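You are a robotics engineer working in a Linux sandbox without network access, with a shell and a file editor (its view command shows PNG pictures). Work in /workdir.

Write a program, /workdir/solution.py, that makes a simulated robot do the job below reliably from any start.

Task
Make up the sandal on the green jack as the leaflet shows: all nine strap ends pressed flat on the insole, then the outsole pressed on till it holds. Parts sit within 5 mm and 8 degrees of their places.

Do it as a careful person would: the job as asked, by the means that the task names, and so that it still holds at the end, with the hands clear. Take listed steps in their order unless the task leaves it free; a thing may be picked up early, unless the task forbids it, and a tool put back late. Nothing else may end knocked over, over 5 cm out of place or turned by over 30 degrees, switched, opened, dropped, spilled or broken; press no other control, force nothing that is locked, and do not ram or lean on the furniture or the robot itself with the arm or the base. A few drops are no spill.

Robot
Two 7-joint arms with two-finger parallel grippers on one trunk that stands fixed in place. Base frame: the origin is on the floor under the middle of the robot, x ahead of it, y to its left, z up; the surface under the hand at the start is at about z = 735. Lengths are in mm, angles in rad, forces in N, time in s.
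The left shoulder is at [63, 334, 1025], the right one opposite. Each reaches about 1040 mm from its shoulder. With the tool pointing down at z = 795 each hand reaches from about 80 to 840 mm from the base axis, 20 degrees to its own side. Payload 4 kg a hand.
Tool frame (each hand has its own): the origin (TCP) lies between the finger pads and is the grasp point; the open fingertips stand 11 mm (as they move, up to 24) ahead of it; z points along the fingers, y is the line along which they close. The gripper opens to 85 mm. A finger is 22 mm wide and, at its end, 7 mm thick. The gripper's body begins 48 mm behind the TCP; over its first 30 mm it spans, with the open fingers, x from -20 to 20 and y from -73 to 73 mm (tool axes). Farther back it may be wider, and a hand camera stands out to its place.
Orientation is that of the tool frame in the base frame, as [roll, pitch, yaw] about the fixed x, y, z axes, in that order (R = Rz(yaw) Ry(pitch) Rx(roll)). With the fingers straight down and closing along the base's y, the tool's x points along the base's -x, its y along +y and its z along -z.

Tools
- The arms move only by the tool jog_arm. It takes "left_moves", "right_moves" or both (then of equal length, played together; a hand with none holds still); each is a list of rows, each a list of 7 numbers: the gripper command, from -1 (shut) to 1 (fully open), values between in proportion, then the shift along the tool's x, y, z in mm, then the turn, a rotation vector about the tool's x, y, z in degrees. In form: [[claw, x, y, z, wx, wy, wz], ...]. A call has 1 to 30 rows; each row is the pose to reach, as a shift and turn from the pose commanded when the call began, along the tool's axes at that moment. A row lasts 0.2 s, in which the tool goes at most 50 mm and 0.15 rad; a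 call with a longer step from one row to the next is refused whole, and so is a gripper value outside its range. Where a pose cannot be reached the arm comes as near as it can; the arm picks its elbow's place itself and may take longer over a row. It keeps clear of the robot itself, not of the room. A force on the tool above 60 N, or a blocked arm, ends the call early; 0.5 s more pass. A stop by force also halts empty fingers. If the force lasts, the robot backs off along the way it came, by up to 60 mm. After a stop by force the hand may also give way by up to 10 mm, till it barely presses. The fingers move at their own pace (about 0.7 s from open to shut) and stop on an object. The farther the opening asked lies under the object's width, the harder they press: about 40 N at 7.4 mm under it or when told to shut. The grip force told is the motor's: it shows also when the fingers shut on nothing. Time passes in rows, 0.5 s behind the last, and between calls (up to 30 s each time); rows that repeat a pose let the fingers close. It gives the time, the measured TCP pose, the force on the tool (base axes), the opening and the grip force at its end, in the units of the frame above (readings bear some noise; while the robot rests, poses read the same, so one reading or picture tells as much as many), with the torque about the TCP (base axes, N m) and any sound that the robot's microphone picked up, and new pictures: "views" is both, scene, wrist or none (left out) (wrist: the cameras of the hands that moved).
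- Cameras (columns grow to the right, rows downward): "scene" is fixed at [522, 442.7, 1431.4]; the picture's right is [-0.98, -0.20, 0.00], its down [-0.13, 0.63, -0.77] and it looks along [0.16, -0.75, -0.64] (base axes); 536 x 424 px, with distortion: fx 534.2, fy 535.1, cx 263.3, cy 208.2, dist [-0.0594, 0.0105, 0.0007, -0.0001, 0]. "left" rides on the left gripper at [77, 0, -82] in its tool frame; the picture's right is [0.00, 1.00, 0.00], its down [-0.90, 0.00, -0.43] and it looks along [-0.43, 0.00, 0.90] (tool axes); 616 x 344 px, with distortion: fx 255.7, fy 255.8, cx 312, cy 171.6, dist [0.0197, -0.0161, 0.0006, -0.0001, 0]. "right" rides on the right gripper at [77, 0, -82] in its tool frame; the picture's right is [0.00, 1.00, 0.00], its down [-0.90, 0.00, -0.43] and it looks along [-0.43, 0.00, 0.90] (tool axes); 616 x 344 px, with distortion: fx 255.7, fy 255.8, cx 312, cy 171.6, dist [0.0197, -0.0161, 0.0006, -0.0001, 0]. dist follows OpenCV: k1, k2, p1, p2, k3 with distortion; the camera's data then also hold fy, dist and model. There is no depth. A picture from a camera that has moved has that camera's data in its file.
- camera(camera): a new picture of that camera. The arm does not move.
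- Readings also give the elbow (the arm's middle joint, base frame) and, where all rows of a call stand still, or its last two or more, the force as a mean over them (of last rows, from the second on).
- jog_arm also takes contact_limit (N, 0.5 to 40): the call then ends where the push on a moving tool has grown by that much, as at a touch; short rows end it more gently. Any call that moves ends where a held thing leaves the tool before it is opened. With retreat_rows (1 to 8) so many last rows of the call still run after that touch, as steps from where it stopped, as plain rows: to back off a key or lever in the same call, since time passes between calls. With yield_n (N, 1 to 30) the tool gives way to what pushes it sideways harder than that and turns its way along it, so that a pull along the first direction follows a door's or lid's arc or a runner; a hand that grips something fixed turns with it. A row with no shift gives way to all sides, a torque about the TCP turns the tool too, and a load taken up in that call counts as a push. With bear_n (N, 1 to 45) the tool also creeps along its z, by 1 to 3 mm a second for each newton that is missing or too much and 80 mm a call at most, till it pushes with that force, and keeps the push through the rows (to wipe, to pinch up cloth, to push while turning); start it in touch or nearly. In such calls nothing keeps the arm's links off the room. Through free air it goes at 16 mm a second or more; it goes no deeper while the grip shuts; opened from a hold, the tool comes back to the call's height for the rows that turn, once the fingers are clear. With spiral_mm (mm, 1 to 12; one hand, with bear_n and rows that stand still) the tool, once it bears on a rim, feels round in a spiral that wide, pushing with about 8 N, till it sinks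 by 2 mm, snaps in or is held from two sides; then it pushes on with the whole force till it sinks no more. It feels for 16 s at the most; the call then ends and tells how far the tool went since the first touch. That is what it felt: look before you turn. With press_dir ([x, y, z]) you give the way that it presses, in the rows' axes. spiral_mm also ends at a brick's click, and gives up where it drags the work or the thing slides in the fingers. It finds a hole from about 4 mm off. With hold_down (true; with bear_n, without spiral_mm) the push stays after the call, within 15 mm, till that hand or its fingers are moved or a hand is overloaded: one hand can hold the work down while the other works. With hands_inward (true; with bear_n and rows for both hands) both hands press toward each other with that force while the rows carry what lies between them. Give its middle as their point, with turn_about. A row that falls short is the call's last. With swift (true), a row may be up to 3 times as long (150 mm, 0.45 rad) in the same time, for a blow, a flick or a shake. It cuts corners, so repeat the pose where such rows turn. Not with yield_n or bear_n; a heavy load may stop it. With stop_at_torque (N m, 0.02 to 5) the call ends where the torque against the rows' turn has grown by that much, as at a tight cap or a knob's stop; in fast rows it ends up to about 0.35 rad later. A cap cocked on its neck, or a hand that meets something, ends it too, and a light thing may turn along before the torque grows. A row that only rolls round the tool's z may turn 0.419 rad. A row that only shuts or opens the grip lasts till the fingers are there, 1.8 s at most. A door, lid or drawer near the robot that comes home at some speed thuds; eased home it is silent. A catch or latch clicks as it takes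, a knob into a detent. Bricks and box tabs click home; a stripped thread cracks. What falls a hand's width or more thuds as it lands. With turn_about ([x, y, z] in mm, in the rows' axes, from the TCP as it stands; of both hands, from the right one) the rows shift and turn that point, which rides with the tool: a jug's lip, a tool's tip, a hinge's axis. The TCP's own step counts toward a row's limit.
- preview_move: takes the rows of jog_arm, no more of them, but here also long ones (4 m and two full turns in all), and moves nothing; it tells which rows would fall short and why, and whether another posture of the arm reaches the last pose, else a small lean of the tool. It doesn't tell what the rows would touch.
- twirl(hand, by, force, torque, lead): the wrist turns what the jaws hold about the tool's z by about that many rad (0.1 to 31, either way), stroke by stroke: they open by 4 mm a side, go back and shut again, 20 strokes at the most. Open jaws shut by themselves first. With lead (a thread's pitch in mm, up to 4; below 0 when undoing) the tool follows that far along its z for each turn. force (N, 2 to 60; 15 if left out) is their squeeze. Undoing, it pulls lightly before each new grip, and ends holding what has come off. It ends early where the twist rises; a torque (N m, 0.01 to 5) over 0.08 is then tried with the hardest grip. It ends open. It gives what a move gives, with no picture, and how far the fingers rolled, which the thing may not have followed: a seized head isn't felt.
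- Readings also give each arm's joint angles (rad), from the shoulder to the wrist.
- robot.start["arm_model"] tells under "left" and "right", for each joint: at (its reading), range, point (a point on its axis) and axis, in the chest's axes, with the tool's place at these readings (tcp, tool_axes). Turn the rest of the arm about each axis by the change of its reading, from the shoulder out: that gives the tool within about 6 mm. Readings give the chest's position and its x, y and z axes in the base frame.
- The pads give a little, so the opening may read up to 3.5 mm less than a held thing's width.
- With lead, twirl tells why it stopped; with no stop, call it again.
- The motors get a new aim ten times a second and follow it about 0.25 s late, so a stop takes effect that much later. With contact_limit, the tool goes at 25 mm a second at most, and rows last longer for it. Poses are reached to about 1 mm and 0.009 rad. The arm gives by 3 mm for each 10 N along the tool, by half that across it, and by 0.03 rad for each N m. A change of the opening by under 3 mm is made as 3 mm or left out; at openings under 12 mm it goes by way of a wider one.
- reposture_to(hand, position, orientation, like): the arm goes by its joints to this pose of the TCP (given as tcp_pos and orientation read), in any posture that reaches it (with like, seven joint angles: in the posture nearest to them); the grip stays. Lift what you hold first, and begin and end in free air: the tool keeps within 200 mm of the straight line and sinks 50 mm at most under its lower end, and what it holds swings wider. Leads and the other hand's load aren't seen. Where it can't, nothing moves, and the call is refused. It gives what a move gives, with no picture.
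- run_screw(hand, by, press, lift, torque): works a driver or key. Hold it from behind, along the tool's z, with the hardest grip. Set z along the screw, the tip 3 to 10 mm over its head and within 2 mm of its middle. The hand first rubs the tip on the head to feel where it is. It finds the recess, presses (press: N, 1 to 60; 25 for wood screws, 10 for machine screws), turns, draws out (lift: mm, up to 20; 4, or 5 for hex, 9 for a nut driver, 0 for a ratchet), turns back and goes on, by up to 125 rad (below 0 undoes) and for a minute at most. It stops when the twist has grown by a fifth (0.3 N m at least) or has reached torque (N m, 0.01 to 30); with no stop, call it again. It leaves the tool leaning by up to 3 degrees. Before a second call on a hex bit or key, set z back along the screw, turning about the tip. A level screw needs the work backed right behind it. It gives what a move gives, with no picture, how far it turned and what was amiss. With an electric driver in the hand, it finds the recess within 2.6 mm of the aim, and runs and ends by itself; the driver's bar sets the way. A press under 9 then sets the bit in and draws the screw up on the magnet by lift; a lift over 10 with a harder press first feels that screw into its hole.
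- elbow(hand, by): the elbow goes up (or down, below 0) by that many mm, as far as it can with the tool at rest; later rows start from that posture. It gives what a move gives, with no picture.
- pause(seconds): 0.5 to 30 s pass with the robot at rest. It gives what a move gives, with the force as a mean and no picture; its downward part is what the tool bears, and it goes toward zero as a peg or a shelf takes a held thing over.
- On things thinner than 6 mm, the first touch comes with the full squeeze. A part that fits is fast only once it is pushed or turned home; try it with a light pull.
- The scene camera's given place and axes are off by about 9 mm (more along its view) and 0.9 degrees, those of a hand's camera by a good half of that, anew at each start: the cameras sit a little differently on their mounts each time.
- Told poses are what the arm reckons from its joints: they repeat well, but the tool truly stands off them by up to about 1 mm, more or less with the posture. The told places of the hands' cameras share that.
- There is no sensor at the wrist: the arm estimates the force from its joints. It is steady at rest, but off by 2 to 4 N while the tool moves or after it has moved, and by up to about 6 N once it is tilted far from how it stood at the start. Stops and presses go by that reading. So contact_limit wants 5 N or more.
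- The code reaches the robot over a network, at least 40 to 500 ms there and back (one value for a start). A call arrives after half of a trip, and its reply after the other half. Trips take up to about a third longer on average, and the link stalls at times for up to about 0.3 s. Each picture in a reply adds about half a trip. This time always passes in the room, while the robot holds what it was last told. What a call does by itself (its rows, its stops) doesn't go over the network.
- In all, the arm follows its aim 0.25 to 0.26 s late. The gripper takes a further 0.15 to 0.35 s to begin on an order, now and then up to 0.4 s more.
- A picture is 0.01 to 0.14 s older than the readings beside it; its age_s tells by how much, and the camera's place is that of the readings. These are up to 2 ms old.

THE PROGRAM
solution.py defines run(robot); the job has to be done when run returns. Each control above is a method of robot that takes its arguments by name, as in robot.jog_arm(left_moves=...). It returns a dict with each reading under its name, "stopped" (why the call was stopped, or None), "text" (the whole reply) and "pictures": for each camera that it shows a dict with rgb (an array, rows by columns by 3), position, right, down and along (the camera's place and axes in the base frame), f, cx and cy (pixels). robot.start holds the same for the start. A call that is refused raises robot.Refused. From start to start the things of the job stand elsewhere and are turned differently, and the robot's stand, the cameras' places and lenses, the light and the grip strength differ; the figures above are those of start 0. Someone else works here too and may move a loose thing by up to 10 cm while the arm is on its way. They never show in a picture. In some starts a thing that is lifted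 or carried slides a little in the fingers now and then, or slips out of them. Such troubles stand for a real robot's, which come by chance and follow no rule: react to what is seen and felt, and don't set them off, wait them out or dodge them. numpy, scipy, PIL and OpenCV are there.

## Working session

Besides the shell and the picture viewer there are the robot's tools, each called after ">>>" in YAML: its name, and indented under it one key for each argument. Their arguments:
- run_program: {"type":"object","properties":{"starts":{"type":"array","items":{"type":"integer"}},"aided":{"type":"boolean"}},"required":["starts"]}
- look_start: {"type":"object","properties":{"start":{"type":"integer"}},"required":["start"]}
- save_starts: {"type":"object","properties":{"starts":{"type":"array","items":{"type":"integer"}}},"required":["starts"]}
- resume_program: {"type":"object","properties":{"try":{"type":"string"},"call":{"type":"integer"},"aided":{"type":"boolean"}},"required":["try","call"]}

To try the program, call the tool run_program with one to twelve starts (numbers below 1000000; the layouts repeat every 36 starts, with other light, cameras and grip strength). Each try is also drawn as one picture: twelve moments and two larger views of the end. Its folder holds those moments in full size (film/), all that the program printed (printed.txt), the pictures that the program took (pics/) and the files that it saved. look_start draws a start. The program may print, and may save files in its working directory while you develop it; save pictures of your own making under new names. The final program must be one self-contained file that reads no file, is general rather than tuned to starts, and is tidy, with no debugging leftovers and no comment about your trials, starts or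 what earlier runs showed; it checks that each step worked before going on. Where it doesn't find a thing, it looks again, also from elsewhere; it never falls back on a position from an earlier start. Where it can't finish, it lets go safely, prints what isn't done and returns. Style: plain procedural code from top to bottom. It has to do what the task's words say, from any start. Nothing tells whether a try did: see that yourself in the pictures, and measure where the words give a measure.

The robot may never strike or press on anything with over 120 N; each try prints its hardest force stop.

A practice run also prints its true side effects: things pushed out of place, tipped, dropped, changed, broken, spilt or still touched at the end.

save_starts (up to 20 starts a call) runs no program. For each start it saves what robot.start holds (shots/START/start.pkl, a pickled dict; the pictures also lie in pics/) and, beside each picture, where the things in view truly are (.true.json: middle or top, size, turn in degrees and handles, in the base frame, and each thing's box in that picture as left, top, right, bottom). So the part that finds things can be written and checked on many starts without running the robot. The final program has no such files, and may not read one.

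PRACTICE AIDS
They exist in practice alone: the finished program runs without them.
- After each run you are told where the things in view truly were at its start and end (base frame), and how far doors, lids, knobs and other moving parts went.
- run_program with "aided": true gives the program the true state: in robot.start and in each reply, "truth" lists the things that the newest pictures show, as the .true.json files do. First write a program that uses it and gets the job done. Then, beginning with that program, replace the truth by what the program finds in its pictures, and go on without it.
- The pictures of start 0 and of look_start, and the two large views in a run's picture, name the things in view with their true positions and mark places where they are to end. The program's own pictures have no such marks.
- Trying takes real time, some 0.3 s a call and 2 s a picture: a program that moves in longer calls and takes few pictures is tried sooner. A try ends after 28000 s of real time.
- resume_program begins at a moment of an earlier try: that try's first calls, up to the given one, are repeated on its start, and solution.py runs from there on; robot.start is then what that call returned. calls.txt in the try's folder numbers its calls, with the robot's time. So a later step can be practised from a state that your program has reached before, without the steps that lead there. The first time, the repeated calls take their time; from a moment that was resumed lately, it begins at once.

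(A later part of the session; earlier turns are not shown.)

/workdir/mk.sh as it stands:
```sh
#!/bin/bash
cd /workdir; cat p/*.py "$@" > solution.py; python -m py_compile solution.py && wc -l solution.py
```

View /workdir/runs/060_start5040/film.png

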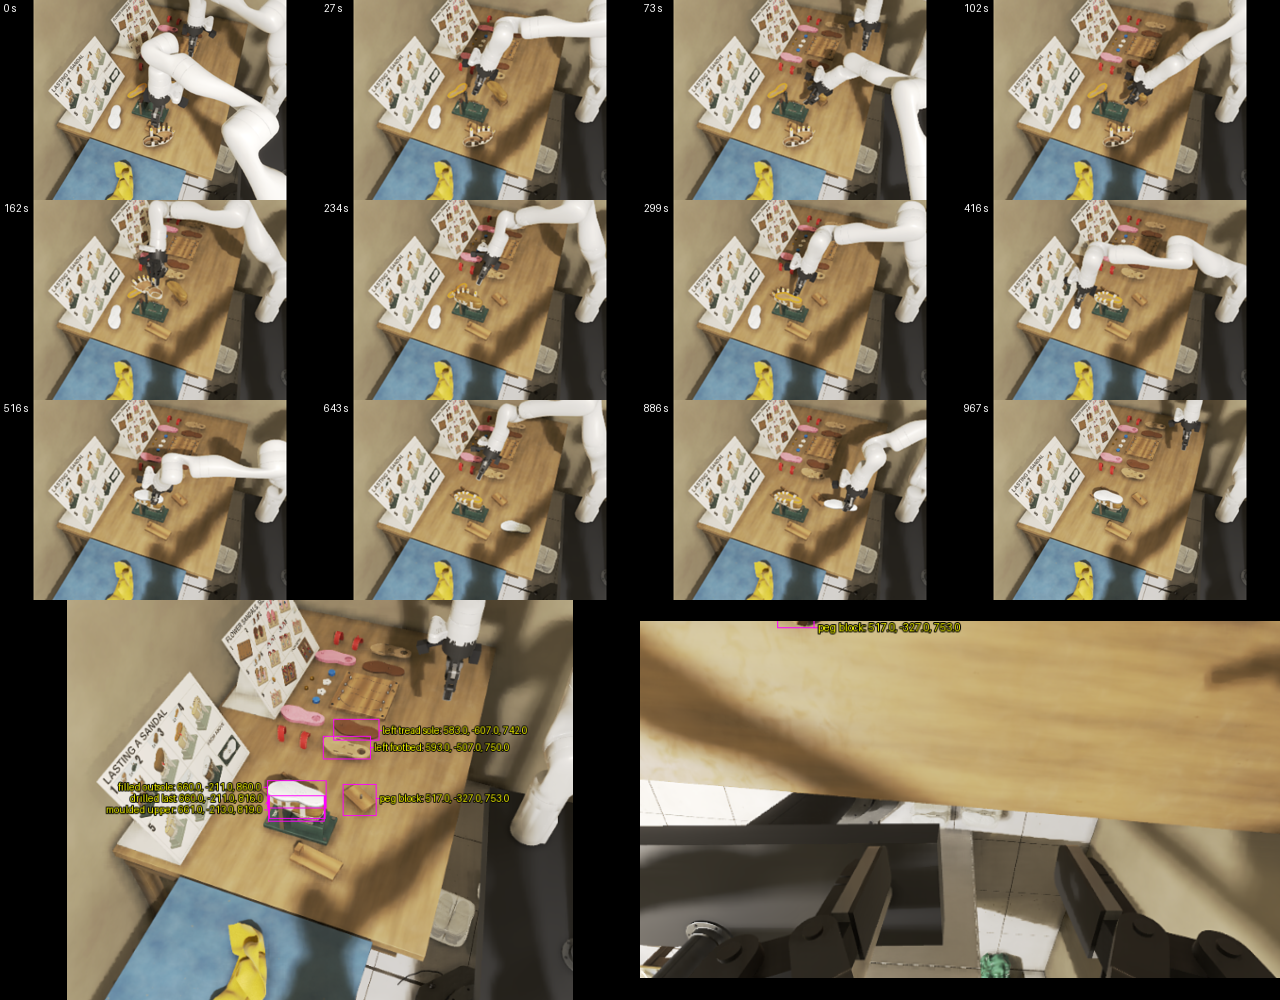

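View /workdir/runs/060_start5043/film.png

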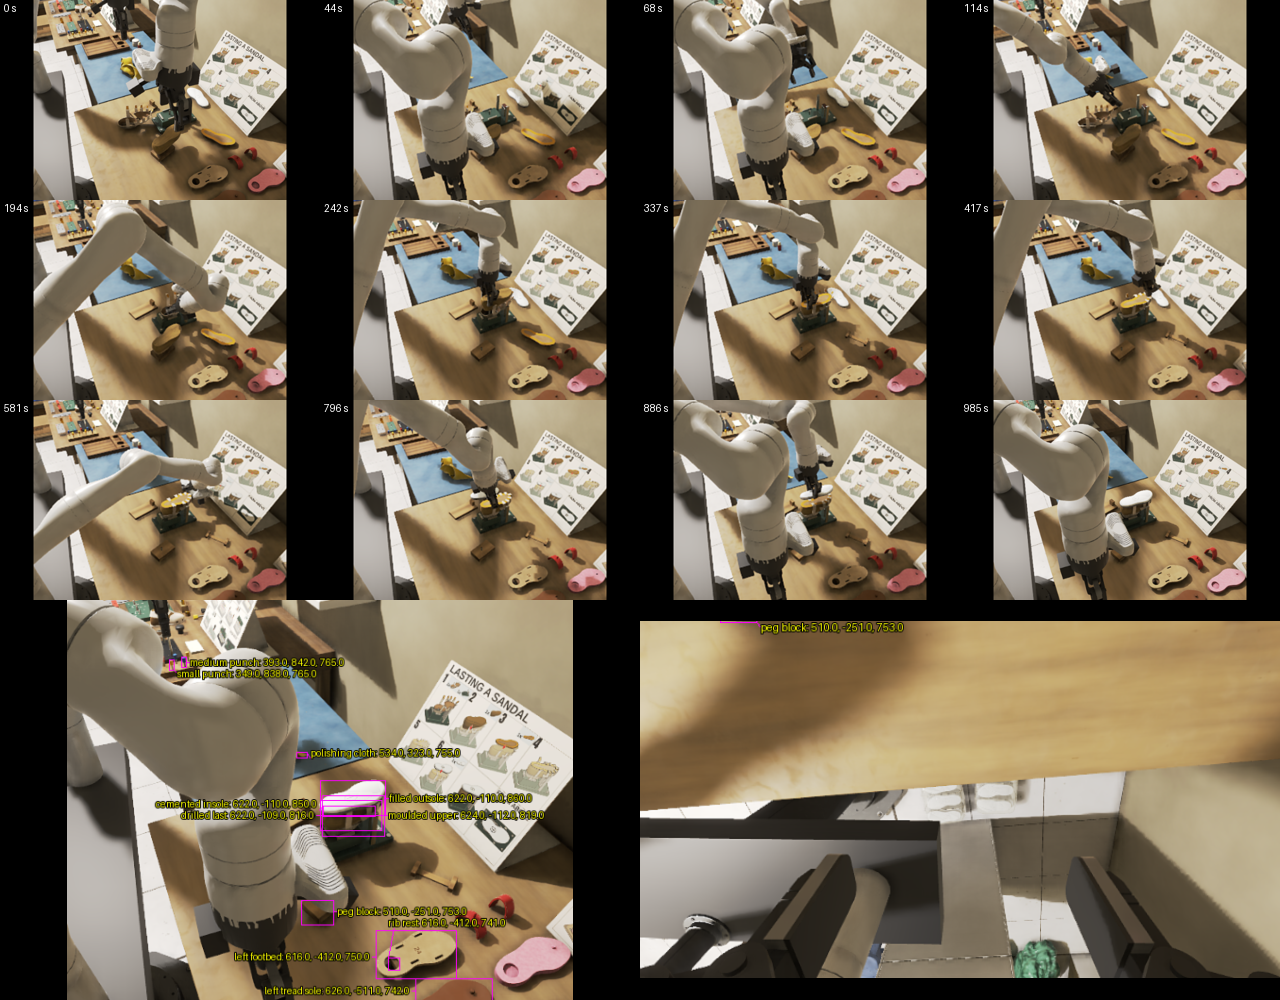

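View /workdir/runs/060_start5050/film.png

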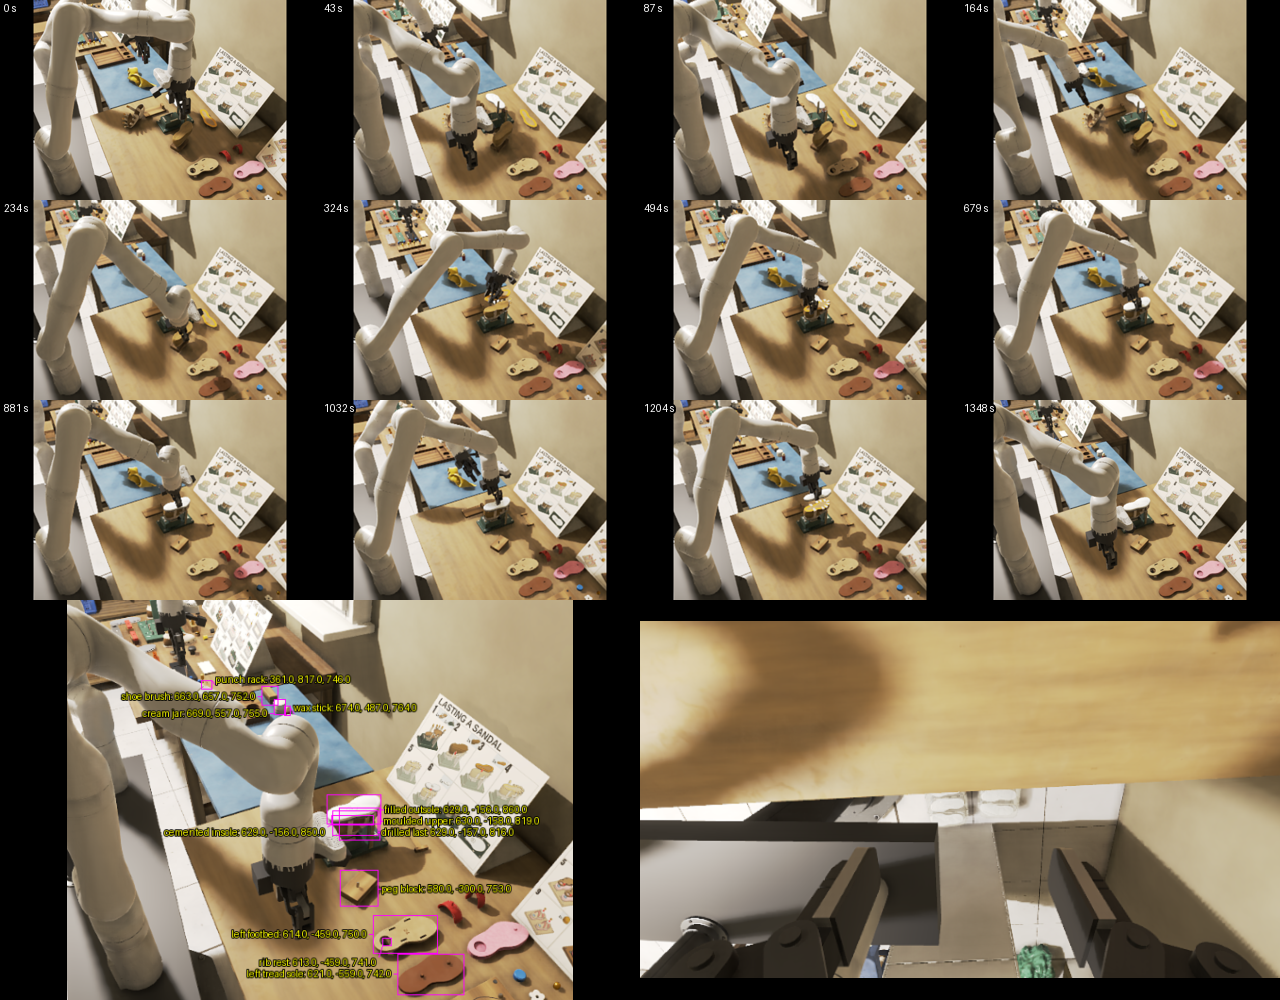

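```bash
cd /workdir && ls runs/060_start5040 && head -20 runs/060_start5040/calls.txt | cut -c1-220 && cat p/g_place.py
```

```text
calls.txt
film
film.png
pics
printed.txt
solution.py
1 7.7 s jog_arm
2 8.4 s jog_arm
3 15.0 s jog_arm
4 16.2 s jog_arm
5 16.3 s camera
6 18.7 s jog_arm
7 18.8 s camera
8 21.2 s jog_arm
9 21.3 s camera
10 24.3 s jog_arm
11 24.4 s camera
12 26.8 s jog_arm
13 26.9 s camera
14 29.3 s jog_arm
15 29.4 s camera
16 33.0 s jog_arm
17 36.6 s jog_arm
18 36.7 s camera
19 39.1 s jog_arm
20 39.2 s camera
# ---------------------------------------------------------------------------- placing

# How far a part may be off its seat over the pin: lengthwise, sideways, in height, and in angle.
FITS = {"upper": (2.7, 2.5, 2.5, 4.0), "last": (2.3, 2.3, 2.0, 3.5),
        "insole": (1.6, 1.1, 2.5, 3.0), "outsole": (1.6, 0.6, 3.5, 4.0)}
# How freely one picture may correct the way a part sits in the hand.
IN_HAND = {"upper": FREE, "last": (8, 1, 1, 0.3, 2, 1), "insole": (8, 1, 1, 1, 2, 2), "outsole": (8, 2, 0.5, 0.1, 2, 3)}
DETOUR = 7  # how awkward it counts to set a part down on the way


def off_seat(name):
    error = inv(seat_of(name)) @ world["poses"][name]
    return np.r_[carry(error, PIN) - PIN, norm(turn_of(error))]


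def seated(name, allowance):
    return all(abs(off_seat(name)) < np.multiply(FITS[name], allowance))


def follow_upper(views):
    """Measures the upper anew: it has a little play on the last."""
    level = raised(flattened(world["poses"]["upper"]), seat_of("upper")[2, 3])
    world["poses"]["upper"] = refine(world["shapes"]["upper"], level, views, (3, 3, 1, 0.5, 0.5, 2), COARSE[2:],
                                     things_but("upper"))[1]


def let_go(hand, opening):
    world["held"].pop(hand, None)
    move(hand, gap=opening, hold=4)
    move(hand, drawn_off(tool(hand), 45), step=12)


def holding(hand):
    return gap_of(hand) > 0.5 * JAWS[world["held"][hand][0]][0] and world["reading"][hand + "_grasp_force"] > 2


def grip(name, grasp):
    """Shuts the hand on a part, if it is still seen in its place. Tells whether it is held."""
    hand, shape, pose = grasp["hand"], world["shapes"][name], world["poses"][name]
    park(other(hand))
    if not travel(hand, drawn_off(pose @ grasp["taken"], 45), gap=grasp["opening"]):
        return False
    score, pose = refine(shape, pose, [snap(hand)], (1, 1, 0.5, 0.1, 0.1, 0.3), COARSE, things_but(name))
    if score < 0.7 * SURE[name]:
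        return False
    goal = grounded(name, pose) @ grasp["taken"]
    settle(hand, drawn_off(goal, 30))
    for _ in range(2):
        if move(hand, goal, step=5, hold=1, contact_limit=7):
            break
    if apart(tool(hand), goal)[0] < 4:
        if not move(hand, gap=JAWS[name][3], hold=5):
            move(hand, hold=3)
        world["held"][hand] = name, inv(grasp["held"]) @ grasp["taken"] @ inv(tool(hand)) @ pose
        if holding(hand) and gap_of(hand) < grasp["release"] - 5:
            return True
    let_go(hand, grasp["opening"])
    return False


def slips(shape, pose, view, others):
    """The poses that suit the view best, of those into which a held part may have slid or swung."""
    pads, across, up = carry(view["tool"], (0, 0, 15)), view["tool"][:3, 1], pose[:3, 2]
    sinks = (0, 5, 10) if np.ptp(shape["hull"][:, 2]) > 30 else [0]
    edges = edges_seen(shape, pose, eye_of(view)[:3, 3], others)
    edges, field, found = edges[::1 + len(edges) // 150], edge_field(view["tone"], 2.5), []
    for along, sink, swing, yaw in product(range(-15, 16, 3), sinks, range(-28, 29, 4), range(-21, 22, 3)):
        shift = along * np.cross(across, up) - sink * up
        guess = twist(pads + shift, swing * across + yaw * up) @ frame(-pads) @ pose
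        _, pixels, normals = edge_pixels(view, carry(guess, edges))
        if len(pixels):
            score = (sample(field, pixels) * doubled(normals)).sum() / (len(pixels) + 30)
            found.append((score * (1 - norm((along, sink, swing, yaw)) / 150), guess))
    return [guess for _, guess in sorted(found, key=lambda match: -match[0])[:12]]


def look_at_held(hand):
    """Measures how the part sits between the fingers. Tells whether it was seen there."""
    name, hold = world["held"][hand]
    if not holding(hand):
        return False
    squeezed = name == "outsole" and gap_of(hand) < 56
    shape = outsole_shape(gap_of(hand) / 60) if squeezed else world["shapes"][name]
    shape = dict(shape, spots=np.zeros((0, 3)))  # at a slant, glare hides the colour
    view, others = snap(hand), things_but(name)

    def match(guess):
        return refine(shape, guess, [view], IN_HAND[name], (8, 8, 6, 4, 3, 2, 2, 1.5), others)

    score, pose = best_of([match(tool(hand) @ hold @ frame((x, 0, 0))) for x in ((0, -7, 7) if name in SOLES else [0])])
    guesses = slips(shape, tool(hand) @ hold, view, others) if score < 1.2 * SURE[name] else []
    score, pose = best_of([(score, pose), *[slip for slip in map(match, guesses) if slip[0] > score + 0.15]])
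    if score > 0.6 * SURE[name]:
        world["held"][hand] = name, inv(tool(hand)) @ pose
    return score > 0.6 * SURE[name]


def hover(hand, pose):
    """Carries the held part to above the work, over a pose of the tool. Tells whether it is seen in the hand there."""
    return travel(hand, aloft(hand, pose, burden(hand))) and look_at_held(hand)


def lift(hand, grasp):
    """Lifts the held part off its place. Tells whether it has settled between the pads."""
    name = world["held"][hand][0]
    sound = move(hand, raised(tool(hand), 30), step=8) and gap_of(hand) < grasp["widest"]
    if not sound and apart(grasp["taken"], grasp["held"])[1] > 10:
        world["failed"][name].append(grasp["taken"])
    return sound and (hover(hand, tool(hand)) or holding(hand))


def lay(hand, seat):
    """Sets the held part down on a seat. Tells whether it got there."""
    name = world["held"][hand][0]

    def over(height):
        return raised(seat, height) @ inv(world["held"][hand][1])

    for _ in range(3):
        goal = over(35)
        if not hover(hand, goal):
            return False
        if max(apart(goal, over(35))) < 6:
            break
    for attempt in range(3):
        if tool(hand)[2, 3] > over(65)[2, 3]:
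            move(hand, over(65), step=25)
        move(hand, over(35), step=10, hold=1, contact_limit=8)
        if not look_at_held(hand):
            return False
        settle(hand, over(32), contact_limit=8)
        move(hand, over(8), step=5, contact_limit=6 + 2 * attempt)
        if name == "outsole" and look_at_held(hand):  # the foam may shift as it springs back
            settle(hand, over(8), contact_limit=8)
        if apart(tool(hand), over(8))[0] < 3:
            move(hand, over(-4), step=2, contact_limit=5)
        elif name == "last" and attempt:
            move(hand, hold=10, bear_n=10, spiral_mm=4, press_dir=(-tool(hand)[2, :3]).tolist())
        if tool(hand)[2, 3] < over(4.5)[2, 3]:
            world["poses"][name] = seat
            return True
        move(hand, raised(tool(hand), 30), step=10)
    return False


def put_back(hand):
    """Sets what the hand still holds down where it was taken from. What it has lost is looked for under it."""
    name, hold = world["held"][hand]
    move(hand, hold=4)
    back = world["poses"][name] @ inv(hold)
    if not holding(hand):
        world["poses"][name] = frame((*(tool(hand) - back)[:2, 3], 0)) @ world["poses"][name]
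    elif travel(hand, raised(back, 30)):
        move(hand, raised(back, -10), step=3, contact_limit=6)
    let_go(hand, max(JAWS[name][1], gap_of(hand) + 10))


def slide(hand, seat):
    """Slides the held part onto its seat without lifting it."""
    name = world["held"][hand][0]
    look_at_held(hand)
    pose = tool(hand) @ world["held"][hand][1]
    goal = pose @ flattened(inv(pose) @ seat) @ inv(world["held"][hand][1])
    move(hand, goal, step=1.5, hold=2, contact_limit=12)
    settle(hand, goal, contact_limit=8)
    world["poses"][name] = tool(hand) @ world["held"][hand][1]


def touch(point):
    """Sets the shut fingertips of a hand down on a point. Returns that hand."""
    hand, stance = presser([point + (0, 0, 30)])
    park(other(hand))
    pose = frame(point) @ stance
    travel(hand, raised(pose, 20), gap=0)
    settle(hand, raised(pose, 10))
    move(hand, raised(pose, -8), step=2, contact_limit=5)
    return hand


def drag(name):
    """Draws a sole under the fingertips off what it leans on, or away from what it lies next to."""
    pose = world["poses"][name]
    offsets = pose[:3, 3] - np.vstack([carry(where, shape["hull"]) for shape, where in things_but(name)])
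    away = unit((offsets / norm(offsets, axis=1, keepdims=True) ** 6).sum(0))
    way = unit((away + 10 * pose[:3, 2] * np.sign(pose[2, 2])) * (1, 1, 0))
    hand = touch(pose[:3, 3] + 8 * way + (0, 0, 15))
    press = dict(bear_n=7, press_dir=(-tool(hand)[2, :3]).tolist())
    move(hand, hold=10, **press)
    move(hand, frame(35 * way) @ tool(hand), step=2, **press)
    move(hand, raised(tool(hand), 40), step=10)
    world["poses"][name] = frame(35 * way) @ pose
    world["failed"][name].clear()


def stopover(name, favoured):
    """The plan that sets a part on the bare table, to take it anew there: upright, or else as it lies.
    One that is upside down is first laid where a low hand has room behind its heel. As that hand
    cannot turn it all the way, it then sets it on its toe, to tip over from there."""
    pose = world["poses"][name]
    turns, yaws = [frame(), inv(flattened(pose)) @ pose], range(0, 360, 60)
    spot = bare_place(world["survey"], things_but(name), (132, 360) if upside_down(pose) else (210, 132))
    if upside_down(pose):
        turns[0], yaws = frame(angles=(0, 60, 0)), (-90, -70, 70, 90)
        if norm(pose[:2, 3] - spot[:2, 3]) > 50:
            turns.reverse()
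    for turn in turns:
        lie = lying(name, turn, 5)
        plan = easiest([plan_for(name, spot @ frame(angles=(0, 0, yaw)) @ lie, favoured) for yaw in yaws])
        if plan["hand"]:
            break
    return dict(plan, cost=plan["cost"] + DETOUR)


def carry_out(name, plan):
    hand, error = plan["hand"], inv(plan["seat"]) @ world["poses"][name]
    if not grip(name, plan):
        world["failed"][name].append(plan["taken"])
    elif name == "insole" and norm(error[:3, 3]) < 15 and abs(error[2, 3]) < 3 and norm(turn_of(error)[:2]) < 3.5:
        slide(hand, plan["seat"])
        let_go(hand, plan["release"])
    elif lift(hand, plan) and lay(hand, plan["seat"]):
        world["failed"][name].clear()
        let_go(hand, plan["release"])
    else:
        put_back(hand)


def bring(name, plan, hand):
    """Carries a plan out, if it is for the hand that has just seen the part. A sole that cannot be
    gripped where it lies is dragged aside instead. Returns the hand that is to look next."""
    barred = len(world["failed"][name]) > 2 and world["poses"][name][2, 3] < TABLE + 90
    if name in SOLES and (barred or not plan["hand"]):
        drag(name)
    elif not plan["hand"]:
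        raise RuntimeError(f"the {name} lies where no hand can take it")
    elif plan["hand"] == hand:
        carry_out(name, plan)
    return plan["hand"] or hand


def take_off(name, hand):
    """Lays a part that is on the jack aside."""
    for _ in range(6):
        hand = locate(name, hand)[0]["hand"]
        if apart(world["poses"][name], seat_of(name))[0] > 90:
            return
        hand = bring(name, stopover(name, hand), hand)
    raise RuntimeError(f"the {name} could not be taken off the jack again")


def place(name, hand):
    """Brings a part to its seat, and again till it is seen to sit there. The outsole creeps as it is let go,
    so the aim allows for that. Returns the hand that did it."""
    aim = np.array([0.6 * (name == "outsole"), 0])
    for attempt in range(12):
        views = locate(name, hand)
        hand = views[0]["hand"]
        if name == "insole" and seated(name, 5):
            follow_upper(views)
        if seated(name, 1 + min(attempt, 8) / 10):
            if name == "last":
                world["poses"]["upper"] = measure("upper", world["poses"]["upper"], views)[1]
            return hand
        if name == "last" and attempt and locate("upper", hand) and not seated("upper", 2):
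            take_off(name, hand)
            place("upper", hand)
            continue
        if name == "outsole" and seated(name, 5):
            aim = np.clip(aim - 0.5 * off_seat(name)[:2], -1.5, 1.5)
        plan = plan_for(name, seat_of(name) @ frame((*aim, 0)), hand)
        if plan["cost"] > DETOUR:
            plan = easiest([plan, stopover(name, hand)])
        hand = bring(name, plan, hand)
    raise RuntimeError(f"the {name} does not sit on its seat")


def free_sole(name):
    """Lays a sole within easy reach first, where the work on the jack would bar the way to it."""
    hand = None
    for _ in range(8):
        now = world["poses"]
        world["poses"] = dict(now, upper=seat_of("upper"), last=seat_of("last"))
        later = plan_for(name, raised(now["jack"] @ SEATS[name], 20 * (name == "outsole")))
        world["poses"] = now
        plan = later if later["cost"] < DETOUR else easiest([later, stopover(name, hand)])
        if plan is later:
            return
        hand = locate(name, bring(name, plan, hand))[0]["hand"]
```

```bash
cd /workdir && for r in 057_start5016 057_start5026 057_start5027 059_start5037 060_start5040 060_start5041 060_start5043 060_start5050; do echo $r $(ls runs/$r/pics/*.png | wc -l) $(wc -l < runs/$r/calls.txt); done; ls runs/057_start5016/pics | head -8
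cat > sheet_all.py <<'E'
import sys, glob, os
from PIL import Image, ImageDraw
run, a, b, step, out = sys.argv[1], int(sys.argv[2]), int(sys.argv[3]), int(sys.argv[4]), sys.argv[5]
fs = sorted(glob.glob(f'runs/{run}/pics/*.png'))[a:b:step]
W, H, C = 200, 112, 8
sheet = Image.new('RGB', (W*C, H*((len(fs)+C-1)//C)))
for i, f in enumerate(fs):
    im = Image.open(f).convert('RGB').resize((W, H))
    ImageDraw.Draw(im).text((2, 2), os.path.basename(f)[:-4], fill=(255, 0, 255))
    sheet.paste(im, (W*(i % C), H*(i//C)))
sheet.save(out)
E
python sheet_all.py 057_start5016 20 100 1 sheet_5016.png
```

```text
057_start5016 192 634
057_start5026 243 800
057_start5027 160 561
059_start5037 127 426
060_start5040 178 596
060_start5041 148 469
060_start5043 152 516
060_start5050 203 681
000_left.json
000_left.png
000_right.json
000_right.png
000_scene.json
000_scene.png
007_right.json
007_right.png
```

View /workdir/sheet_5016.png

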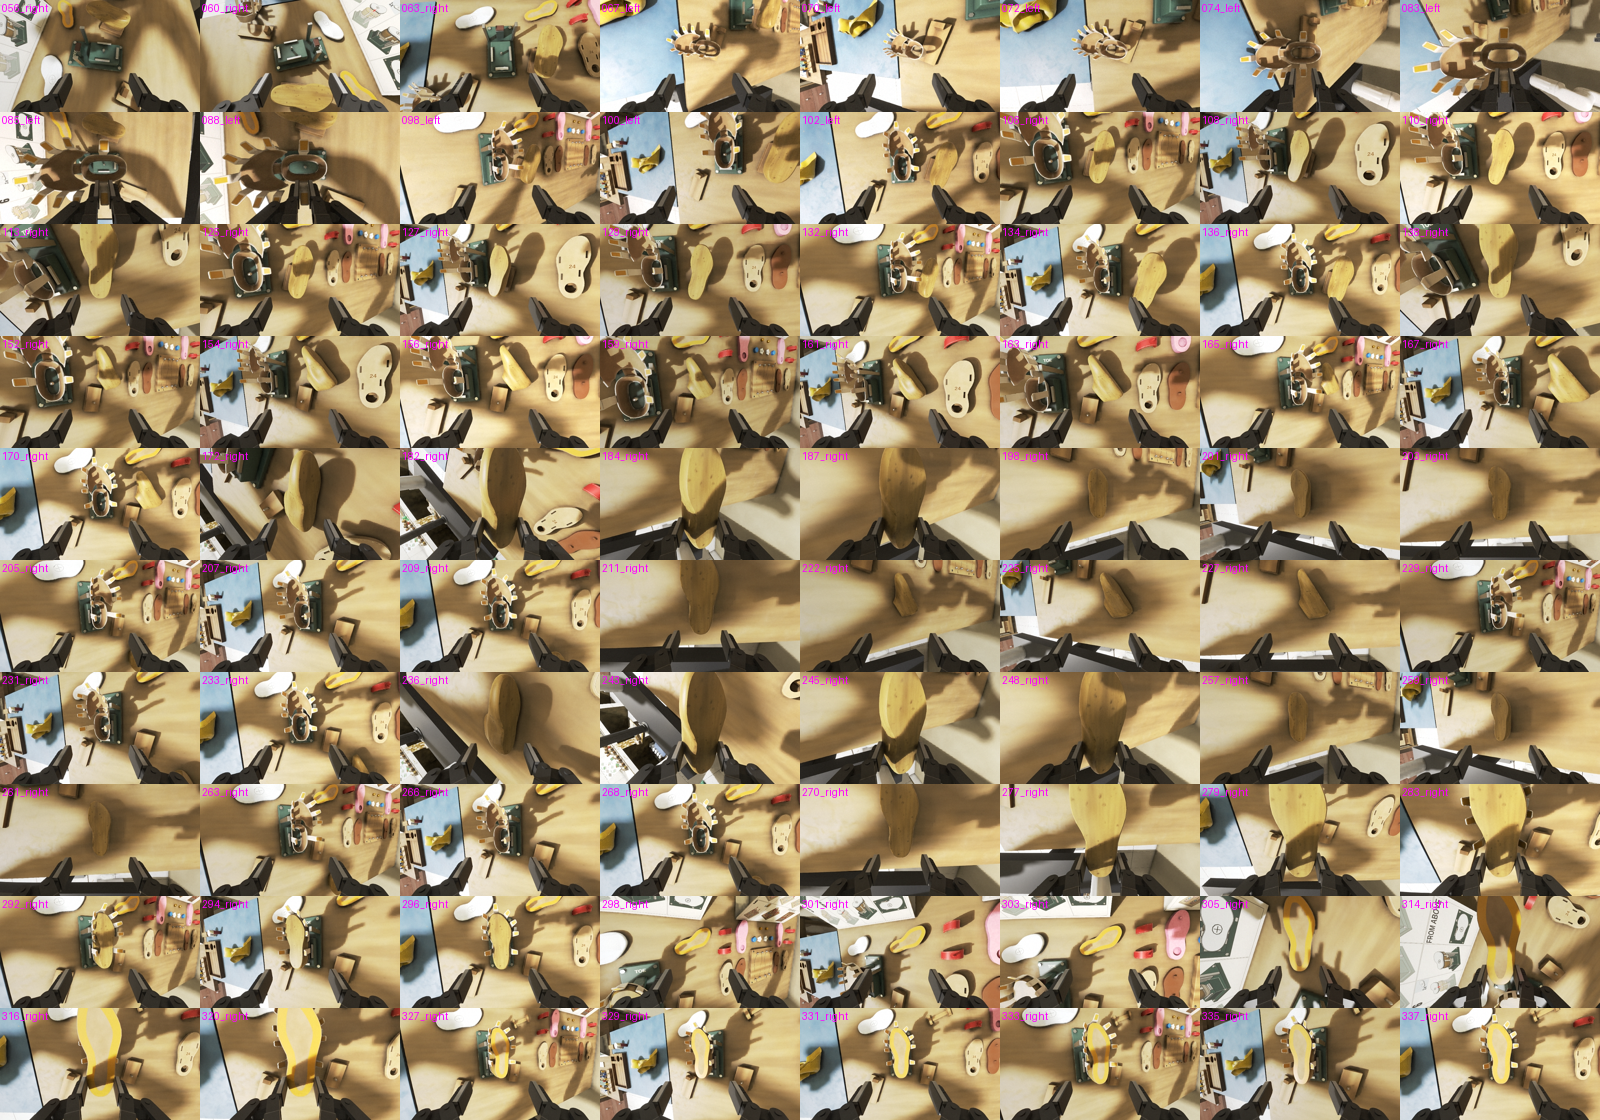

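```bash
cd /workdir && for r in "113,125" "138,152" "211,222" "270,279"; do sed -n "${r}p" runs/057_start5016/calls.txt | tr '\n' ';'; echo; done; cat hook.py | head -80; cat hook3.py; cat resume.py | head -50; cat lg.sh
```

```text
113 264.6 s jog_arm;114 265.8 s jog_arm;115 267.0 s jog_arm;116 269.2 s jog_arm;117 271.6 s jog_arm;118 273.1 s jog_arm;119 274.5 s jog_arm;120 276.2 s jog_arm;121 278.8 s jog_arm;122 280.4 s jog_arm;123 283.2 s jog_arm;124 283.5 s camera;125 287.1 s jog_arm;
138 310.7 s camera;139 313.4 s jog_arm;140 313.7 s camera;141 319.0 s jog_arm;142 319.2 s camera;143 320.8 s jog_arm;144 322.0 s jog_arm;145 323.2 s jog_arm;146 325.3 s jog_arm;147 327.9 s jog_arm;148 330.0 s jog_arm;149 331.6 s jog_arm;150 333.4 s jog_arm;151 333.6 s camera;152 339.2 s jog_arm;
211 456.6 s jog_arm;212 456.9 s camera;213 459.6 s jog_arm;214 461.4 s jog_arm;215 463.3 s jog_arm;216 465.5 s jog_arm;217 467.1 s jog_arm;218 468.5 s jog_arm;219 470.7 s jog_arm;220 470.9 s camera;221 476.1 s jog_arm;222 476.4 s camera;
270 560.1 s jog_arm;271 561.7 s jog_arm;272 563.3 s jog_arm;273 565.1 s jog_arm;274 565.4 s camera;275 569.4 s jog_arm;276 569.7 s camera;277 570.8 s jog_arm;278 573.0 s jog_arm;279 573.3 s camera;


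# ===== practice hook =====
import pickle, sys, traceback, time, copy
np.set_printoptions(precision=1, suppress=True, linewidth=200)
LOG = dict(calls=[], events=[], n=0, truth={})
NAMES = dict(upper='moulded upper', last='drilled last', insole='cemented insole', outsole='filled outsole')
ORD = 'first second third fourth fifth sixth seventh eighth ninth'.split()
TXT = open('log.txt', 'w')
def six(M): return np.r_[M[:3, 3], Rotation.from_matrix(M[:3, :3]).as_euler('xyz', degrees=True)]
def say(*a): print(LOG['n'], '%.0fs' % world['reading']['time'], *a, file=TXT, flush=True)
def where():
    return '/'.join(f.name for f in traceback.extract_stack() if f.name in globals() and f.name not in ('run', 'where', 'move', '_run'))
class Spy:
    def __init__(s, r): s.r = r; s.start = r.start; s.Refused = r.Refused
    def __getattr__(s, k):
        def f(**kw):
            try: r = getattr(s.r, k)(**kw)
            except s.Refused as e: say('REFUSED', k, e); raise
            LOG['n'] += 1
            if r.get('truth'):
                LOG['truth'] = {t['name']: t for t in r['truth']}
            e = dict(n=LOG['n'], kind=k, where=where(), kw={a: b for a, b in kw.items()}, reply={a: b for a, b in r.items() if a not in ('pictures', 'truth')})
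            if r.get('pictures'):
                e['pics'] = {h: dict(p, rgb=cv2.imencode('.png', p['rgb'])[1]) for h, p in r['pictures'].items()}
                e['truth'] = LOG['truth']; e['reading'] = {a: b for a, b in world['reading'].items() if a not in ('pictures', 'truth')}
                e['world'] = copy.deepcopy({a: world[a] for a in ('mount', 'mount_error', 'jack', 'poses', 'held', 'grip', 'gains') if a in world})
            LOG['calls'].append(e)
            if k == 'jog_arm':
                h = 'left' if 'left_moves' in kw else 'right'
                if r['stopped'] or r.get('sound') or 'bear_n' in kw: say('  ', e['where'], h, 'stop:', (r['stopped'] or '')[11:80], 'sound:', r.get('sound'), 'F', r[h + '_force'], 'at', r[h + '_tcp_pos'], 'gap', r[h + '_finger_gap'])
            return r
        return f
def true_pose(n, T=None):
    T = T or LOG['truth']
    if NAMES[n] not in T: return None
    t = T[NAMES[n]]; M = frame(t['centre'], (0, 0, t['yaw']))
    if n == 'upper':
        A = [(0, 0, 0)]; B = [t['centre']]
        for o, s in zip(ORD, STRAPS):
            if o + ' strap end' in T: A.append((s[0], s[1], 34.5)); B.append(T[o + ' strap end']['pivot'])
        if len(A) > 3:
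            A, B = np.array(A), np.array(B); M[:3, :3] = Rotation.align_vectors(B - B.mean(0), A - A.mean(0))[0].as_matrix(); M[:3, 3] = B.mean(0) - M[:3, :3] @ A.mean(0)
    return M
def err(n, P):
    T = true_pose(n)
    return '' if T is None else f"err {six(inv(T) @ P)} tilt {LOG['truth'][NAMES[n]]['tilt']}"
def rel(P): return six(inv(world['poses']['jack']) @ P)
def state():
    return ' '.join(f"{n[0]}{rel(true_pose(n))[[0, 1, 2, 5]]}" for n in ORDER if true_pose(n) is not None and norm(rel(true_pose(n))[:2]) < 40) + ' ' + str([LOG['truth'].get(o + ' strap end', {}).get('now') for o in ORD])
def wrap(name, after):
    g = globals()[name]
    def w(*a, **k):
        r = g(*a, **k)
        try: after(r, *a, **k)
        except Exception: say('hook', traceback.format_exc())
        return r
    globals()[name] = w
_agreement = agreement
def agreement(*a, **k):
    LOG['score'] = _agreement(*a, **k); return LOG['score']
wrap('search', lambda r, n, *a: say('search', n, '%.2f' % r[0], six(r[1]), err(n, r[1]) if n != 'jack' else ''))
wrap('measure', lambda r, n, *a: say('measure', n, '%.2f' % r[0], 'rel', rel(r[1]), err(n, r[1])))
wrap('calibrate', lambda r, h, *a: say('calibrate', h, six(r)[[0, 1, 5]], six(world['mount_error'][h])))
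def desc(g):
    G = g['taken']; return 'roll %.0f pitch %.0f yaw %.0f flip %d cost %.1f' % (np.degrees(np.arcsin(G[2,1])), np.degrees(np.arctan(G[2,0]/G[2,2])), np.degrees(np.arctan(-G[0,1]/(G[1,1]+1e-9))), G[0,0]<0, g['cost'])
wrap('drag', lambda r, *a: say('DRAG'))
wrap('put_back', lambda r, *a: say('PUT BACK'))
wrap('stopover', lambda r, *a: say('stopover', r['hand'], r['hand'] and (six(r['seat']), desc(r))))
wrap('grip', lambda r, n, g, *a: say('grip', n, g['hand'], r, 'score %.2f' % LOG['score'], 'gap', gap_of(g['hand']), world['reading'][g['hand'] + '_grasp_force'], desc(g)))
wrap('look_at_held', lambda r, h: say('held', r, '%.2f' % LOG.get('best', 0), 'gap', gap_of(h), 'rel', rel(tool(h) @ world['held'][h][1]), err(world['held'][h][0], tool(h) @ world['held'][h][1])))
wrap('lay', lambda r, *a: say('lay', r))
wrap('slide', lambda r, *a: say('slid'))
wrap('place', lambda r, n, *a: say('PLACED', n, state()))
wrap('presser', lambda r, *a: say('presser', r[0], six(r[1])[3:]))
wrap('fold', lambda r, h, st, s, d: (not r or d != .5) and say('fold', STRAPS.index(s), d, r))
def _flat(r, s, views):
    t = LOG['truth'].get(ORD[STRAPS.index(s)] + ' strap end', {}).get('now')
    if t is not None and (abs(t) < 10) != r: say('WRONG FLAT', STRAPS.index(s), r, t)
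wrap('lies_flat', _flat)

_press_outsole = press_outsole
def _gapinfo(tag):
    P = world['poses']; H = [strap_axes(s)[0] for s in STRAPS[7:]]
    seen = carry(inv(P['outsole']) @ P['upper'], H)[:, 1].mean()
    U, O = true_pose('upper'), true_pose('outsole')
    true = carry(inv(O) @ U, H)[:, 1].mean() if U is not None and O is not None else np.nan
    say('GAP', tag, 'shift %.1f seen %.2f true %.2f' % (world['sideways'], -seen, -true), 'off', off_seat('outsole'), 'o/i', six(inv(P['insole']) @ P['outsole']), 'uerr', err('upper', P['upper']), 'oerr', err('outsole', P['outsole']))
def press_outsole():
    _gapinfo('before'); _press_outsole()
import sys,pickle,glob,base64,zlib
r,n=sys.argv[1],int(sys.argv[2])
C=pickle.load(open(glob.glob(f'runs/{r}*/calls.pkl')[0],'rb'))
e=[e for e in C if 'pics' in e and e['n']<=n][-1]; W=e['world']
W['arm']=pickle.load(open('shots/0/start.pkl','rb'))['arm_model']
for c in C:
    if c['n']<=n:
        for h in('left','right'):
            if h+'_moves' in c['kw']: W['grip'][h]=c['kw'][h+'_moves'][-1][0]
print(f'''
import base64
def begin(robot):
    world.update(pickle.loads(base64.b64decode({base64.b64encode(pickle.dumps(W))!r})))
    world.update(robot=robot, reading=robot.start, chest=np.array([0,0,1024.8])); LOG['n']={n}
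    world["shapes"] = dict(jack=jack_shape(), upper=upper_shape(), last=last_shape(), insole=insole_shape(), outsole=outsole_shape())
    world.update(grasps={{name: list(grasps(name)) for name in ORDER}}, failed={{name: [] for name in ORDER}})
    world["reading"]=robot.pause(seconds=.5)
''')
#!/bin/bash
# short log: only the unusual
for d in /workdir/runs/$1_start*; do echo "== $(basename $d) $(cat $d/printed.txt | tail -1 | cut -c1-120)"; python3 - $d <<'P'
import sys,re
L=open(sys.argv[1]+'/log.txt').read().split('\n')
out=[]
for l in L:
    w=l.split()
    if len(w)<3: continue
    k=w[2]
    if k=='grip': out.append(f"{w[0]}:{w[3][0]}{w[4][0]}{'+' if w[5]=='True' else '-FAIL'}")
    elif k=='held':
        if w[3]!='True' or float(w[4])<.45: out.append(f"held{w[3][0]}{w[4]}")
    elif k=='lay' and w[3]=='False': out.append('LAYFAIL')
    elif k in('slid','DRAG','TUMBLE','PUT','stopover','WRONG','REFUSED','hook'): out.append(k)
    elif k=='fold': out.append(f'f{w[3]}@{w[4]}')
    elif k=='HOLDS': out.append('HOLDS'+w[3])
    elif k=='measure' and float(w[4])<.3: out.append(f'{w[0]}:low-{w[3][0]}')
    elif 'stop:' in l and 'force on the tool changed' not in l and 'stop:  sound' not in l: out.append(f"{w[0]}:STOP({l.split('): ')[1][:24] if '): ' in l else l})")
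    elif k=='END': out.append(re.sub(r'\s+',' ',re.sub(r'\[(0\.2|None|, )*\]','',l.split('cpu')[0])))
print(' '.join(out))
P
done
```

```bash
cd /workdir && cat p/d_move.py
```

```text
# ------------------------------------------------------------------------------ moving

WRIST, ARM_REACH = 309.0, 715.0  # from the wrist to the TCP, and from the shoulder to the wrist
CLEAR = TABLE + 150  # all that moves above this height passes over the work
PARKED = {"left": pointing_down((340, 510, 1030), 180), "right": pointing_down((340, -510, 1030), 180)}


def tool(hand):
    return frame(world["reading"][hand + "_tcp_pos"], np.degrees(world["reading"][hand + "_orientation"]))


def gap_of(hand):
    return world["reading"][hand + "_finger_gap"]


def joints(hand):
    return np.array(world["reading"][hand + "_joint angles"])


def shoulder(hand):
    return np.add(world["arm"][hand]["point"][1], world["chest"])


def arm_chain(hand, angles):
    """For each set of joint angles the tool's pose, and a point and the direction of each axis."""
    model = world["arm"][hand]
    turn, shift, points, axes = np.tile(np.eye(3), (len(angles), 1, 1)), world["chest"], [], []
    for point, axis, change in zip(model["point"], unit(np.array(model["axis"])), (angles - model["at"]).T):
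        points.append(turn @ point + shift)
        axes.append(turn @ axis)
        turn = turn @ Rotation.from_rotvec(np.outer(change, axis)).as_matrix()
        shift = points[-1] - turn @ point
    poses = np.tile(np.eye(4), (len(angles), 1, 1))
    poses[:, :3, 3] = turn @ model["tcp"] + shift
    poses[:, :3, :3] = turn @ Rotation.from_matrix(np.transpose(model["tool_axes"])).as_matrix()
    return poses, np.stack(points, 1), np.stack(axes, 1)


def wrist_offset(hand, poses):
    return poses[..., :3, 3] - WRIST * poses[..., :3, 2] - shoulder(hand)


def solve_arm(hand, poses):
    """Joint angles for each pose, with the elbow up, and by how much they miss it."""
    poses, model = np.reshape(poses, (-1, 4, 4)), world["arm"][hand]
    low, high = np.array(model["range"])[:6].T
    wrist = wrist_offset(hand, poses)
    angles = np.tile([0, 0.6, 0, 1.4, 0, 1.0, 0], (len(poses), 1))
    angles[:, 0] = np.arctan2(wrist[:, 1], wrist[:, 0]) * model["axis"][0][2]
    reached, _, axes = arm_chain(hand, angles)
    roll = Rotation.from_matrix((inv(reached) @ poses)[:, :3, :3]).as_quat()
    angles[:, 6] = 2 * np.arctan2(roll[:, 2], roll[:, 3]) * np.sign((axes[:, 6] * reached[:, :3, 2]).sum(1))
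    for damping, easing in [(400, 0.15)] * 35 + [(25, 0)] * 15:
        reached, points, axes = arm_chain(hand, angles)
        miss = np.c_[poses[:, :3, 3] - reached[:, :3, 3], 300 * np.radians(turn_of(poses @ inv(reached)))]
        columns = np.concatenate([np.cross(axes, reached[:, None, :3, 3] - points), 300 * axes], 2)
        jacobian = columns.transpose(0, 2, 1)
        ease = -easing * (angles * [0, 0, 1, 0, 0.3, 0, 0])[..., None]
        rest = miss[..., None] - jacobian @ ease
        step = ease + columns @ np.linalg.solve(jacobian @ columns + damping * np.eye(6), rest)
        angles += step[..., 0] * np.minimum(1, 0.3 / (abs(step).max(1) + 1e-9))
        angles[:, :6] = np.clip(angles[:, :6], low + [0.1, 0.1, 0.1, 0.2, 0.1, 0.1], high - 0.1)
    angles[:, 6] = (angles[:, 6] + np.pi) % (2 * np.pi) - np.pi
    return angles, norm(miss, axis=1)


def strain(hand, poses):
    """How awkward each pose is for the arm: 0 at ease, infinite out of reach."""
    poses = np.array(poses)
    stretch = norm(wrist_offset(hand, poses), axis=-1)
    near, cost = stretch < ARM_REACH + 12, np.full(stretch.shape, np.inf)
    if near.any():
        angles, miss = solve_arm(hand, poses[near])
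        across = -np.sign(shoulder(hand)[1]) * poses[near][:, 1, 3]
        over = np.c_[(stretch[near] - ARM_REACH + 15) / 15, (abs(angles[:, 5:]) - (1.75, 2.4)) / 0.15,
                     (across - 240) / 50]
        cost[near] = np.where(miss < 1, np.square(np.maximum(over, 0)).sum(1), np.inf)
    return cost


def hand_hull(gap):
    wrist = [circle(0, 0, z, 39, 30)[:, :3] for z in range(-98, -300, -8)]
    return np.vstack([box_hull(box, 6) for box in finger_boxes(gap)] + [box_hull(box, 9) for box in HAND_BOXES] + wrist)


def burden(hand):
    """Points of the hand, of what it holds and of the room that this may sag into, in the tool frame."""
    hull = hand_hull(gap_of(hand))
    if hand not in world["held"]:
        return hull
    name, hold = world["held"][hand]
    return np.vstack([hull, carry(hold, world["shapes"][name]["hull"] - (0, 0, 30))])


def aloft(hand, pose, hull):
    """The pose raised till the hull is clear of the work, and drawn in till the arm reaches it."""
    pose = raised(pose, max(0, CLEAR - carry(pose, hull)[:, 2].min()))
    wrist = wrist_offset(hand, pose)
    excess = norm(wrist[:2]) - np.sqrt(max(ARM_REACH ** 2 - wrist[2] ** 2, 0))
    return frame((*(-unit(wrist[:2]) * max(0, excess)), 0)) @ pose


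def between(a, b, step):
    turn = turn_of(inv(a) @ b)
    n = int(max(norm(b[:3, 3] - a[:3, 3]) / step, norm(turn) / 7.5)) + 1
    return [frame((b[:3, 3] - a[:3, 3]) * k / n) @ a @ twist((0, 0, 0), turn * k / n) for k in range(1, n + 1)]


def move(hand, *way, step=40, gap=None, hold=0, **options):
    """Goes straight through the poses, at most step mm a row, and stays for hold rows.
    Tells whether it got through without a stop."""
    if gap is not None:
        world["grip"][hand] = float(np.clip(gap / 42.5 - 1, -1, 1))
    origin = tool(hand)
    way = [origin, *(way or [origin])]
    path = [pose for a, b in zip(way, way[1:]) for pose in between(a, b, step)] + [way[-1]] * hold
    for first in range(0, len(path), 30):
        steps = inv(origin) @ np.array(path[first:first + 30])
        rows = np.c_[np.full(len(steps), world["grip"][hand]), steps[:, :3, 3], turn_of(steps)]
        world["reading"] = world["robot"].jog_arm(**{hand + "_moves": rows.tolist()}, **options)
        if world["reading"]["stopped"]:
            return False
        origin = origin @ steps[-1]
    return True


def settle(hand, goal, **options):
    """Takes out what is left between the tool and the goal. Tells whether it is there."""
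    for _ in range(3):
        distance, angle = apart(tool(hand), goal)
        if distance < 0.6 and angle < 0.4 or distance > 40 or not move(hand, goal, step=10, hold=1, **options):
            break
    distance, angle = apart(tool(hand), goal)
    return distance < 2.5 and angle < 2


def travel(hand, goal, gap=None):
    """Goes up, across above the work and down to the goal, turning as the joints would.
    Tells whether it got through without a stop."""
    hull, here = burden(hand), tool(hand)
    first, last = aloft(hand, here, hull), aloft(hand, goal, hull)
    change = solve_arm(hand, goal)[0][0] - joints(hand)
    shares = np.linspace(0, 1, 2 + int(max(abs(change).max() / 0.3, apart(first, last)[0] / 110)))[1:-1, None]
    way = arm_chain(hand, joints(hand) + shares * change)[0] if len(shares) else np.zeros((0, 4, 4))
    way[:, :3, 3] = first[:3, 3] + shares * (last[:3, 3] - first[:3, 3])
    if apart(here, first)[0] > 2 and not move(hand, first):
        return False
    down = [goal] if apart(last, goal)[0] > 0.1 else []
    return move(hand, *[aloft(hand, pose, hull) for pose in way], last, *down, gap=gap, hold=3)


def park(hand):
    if apart(tool(hand), PARKED[hand])[0] > 30 and not travel(hand, PARKED[hand]):
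        raise RuntimeError(f"the {hand} arm was stopped on its way aside")


def unwind(hand):
    """Where the upper arm has tipped over backward, the shoulder winds toward its end. This undoes that."""
    if joints(hand)[1] < -0.15:
        park(hand)
        position, orientation = [world["reading"][hand + key] for key in ("_tcp_pos", "_orientation")]
        like = solve_arm(hand, tool(hand))[0][0].tolist()
        world["reading"] = world["robot"].reposture_to(hand=hand, position=position, orientation=orientation, like=like)


def other(hand):
    return HANDS[hand == "left"]


def leaning(hand, pose, point, angle):
    """The pose leant about a point toward the hand's shoulder."""
    axis = unit(np.cross((0, 0, 1), shoulder(hand) - point))
    return twist(point, axis * angle) @ frame(-np.array(point)) @ pose


def snap(hand):
    return make_view(hand, world["robot"].camera(camera=hand)["pictures"][hand], gap_of(hand))


def look(hand, target, distance, angles=(0, 0, 0)):
    """A view of the target with the open hand: from above, or swung round it by the angles."""
    aim = frame(target, angles) @ frame((0, 0, distance), (0, -8, 180)) @ frame(angles=(180, 0, 90))
    hull = hand_hull(85)
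    poses = [leaning(hand, aim @ inv(world["mount"][hand]), target, angle) for angle in range(0, 46, 5)]
    poses = [aloft(hand, pose, hull) for pose in poses]
    unwind(hand)
    if not travel(hand, poses[(strain(hand, poses) + np.arange(len(poses))).argmin()], gap=85):
        raise RuntimeError(f"the {hand} arm was stopped on its way to look")
    return snap(hand)
```

```bash
cd /workdir && ./mk.sh hook.py hook3.py
```

```text
1694 solution.py
```

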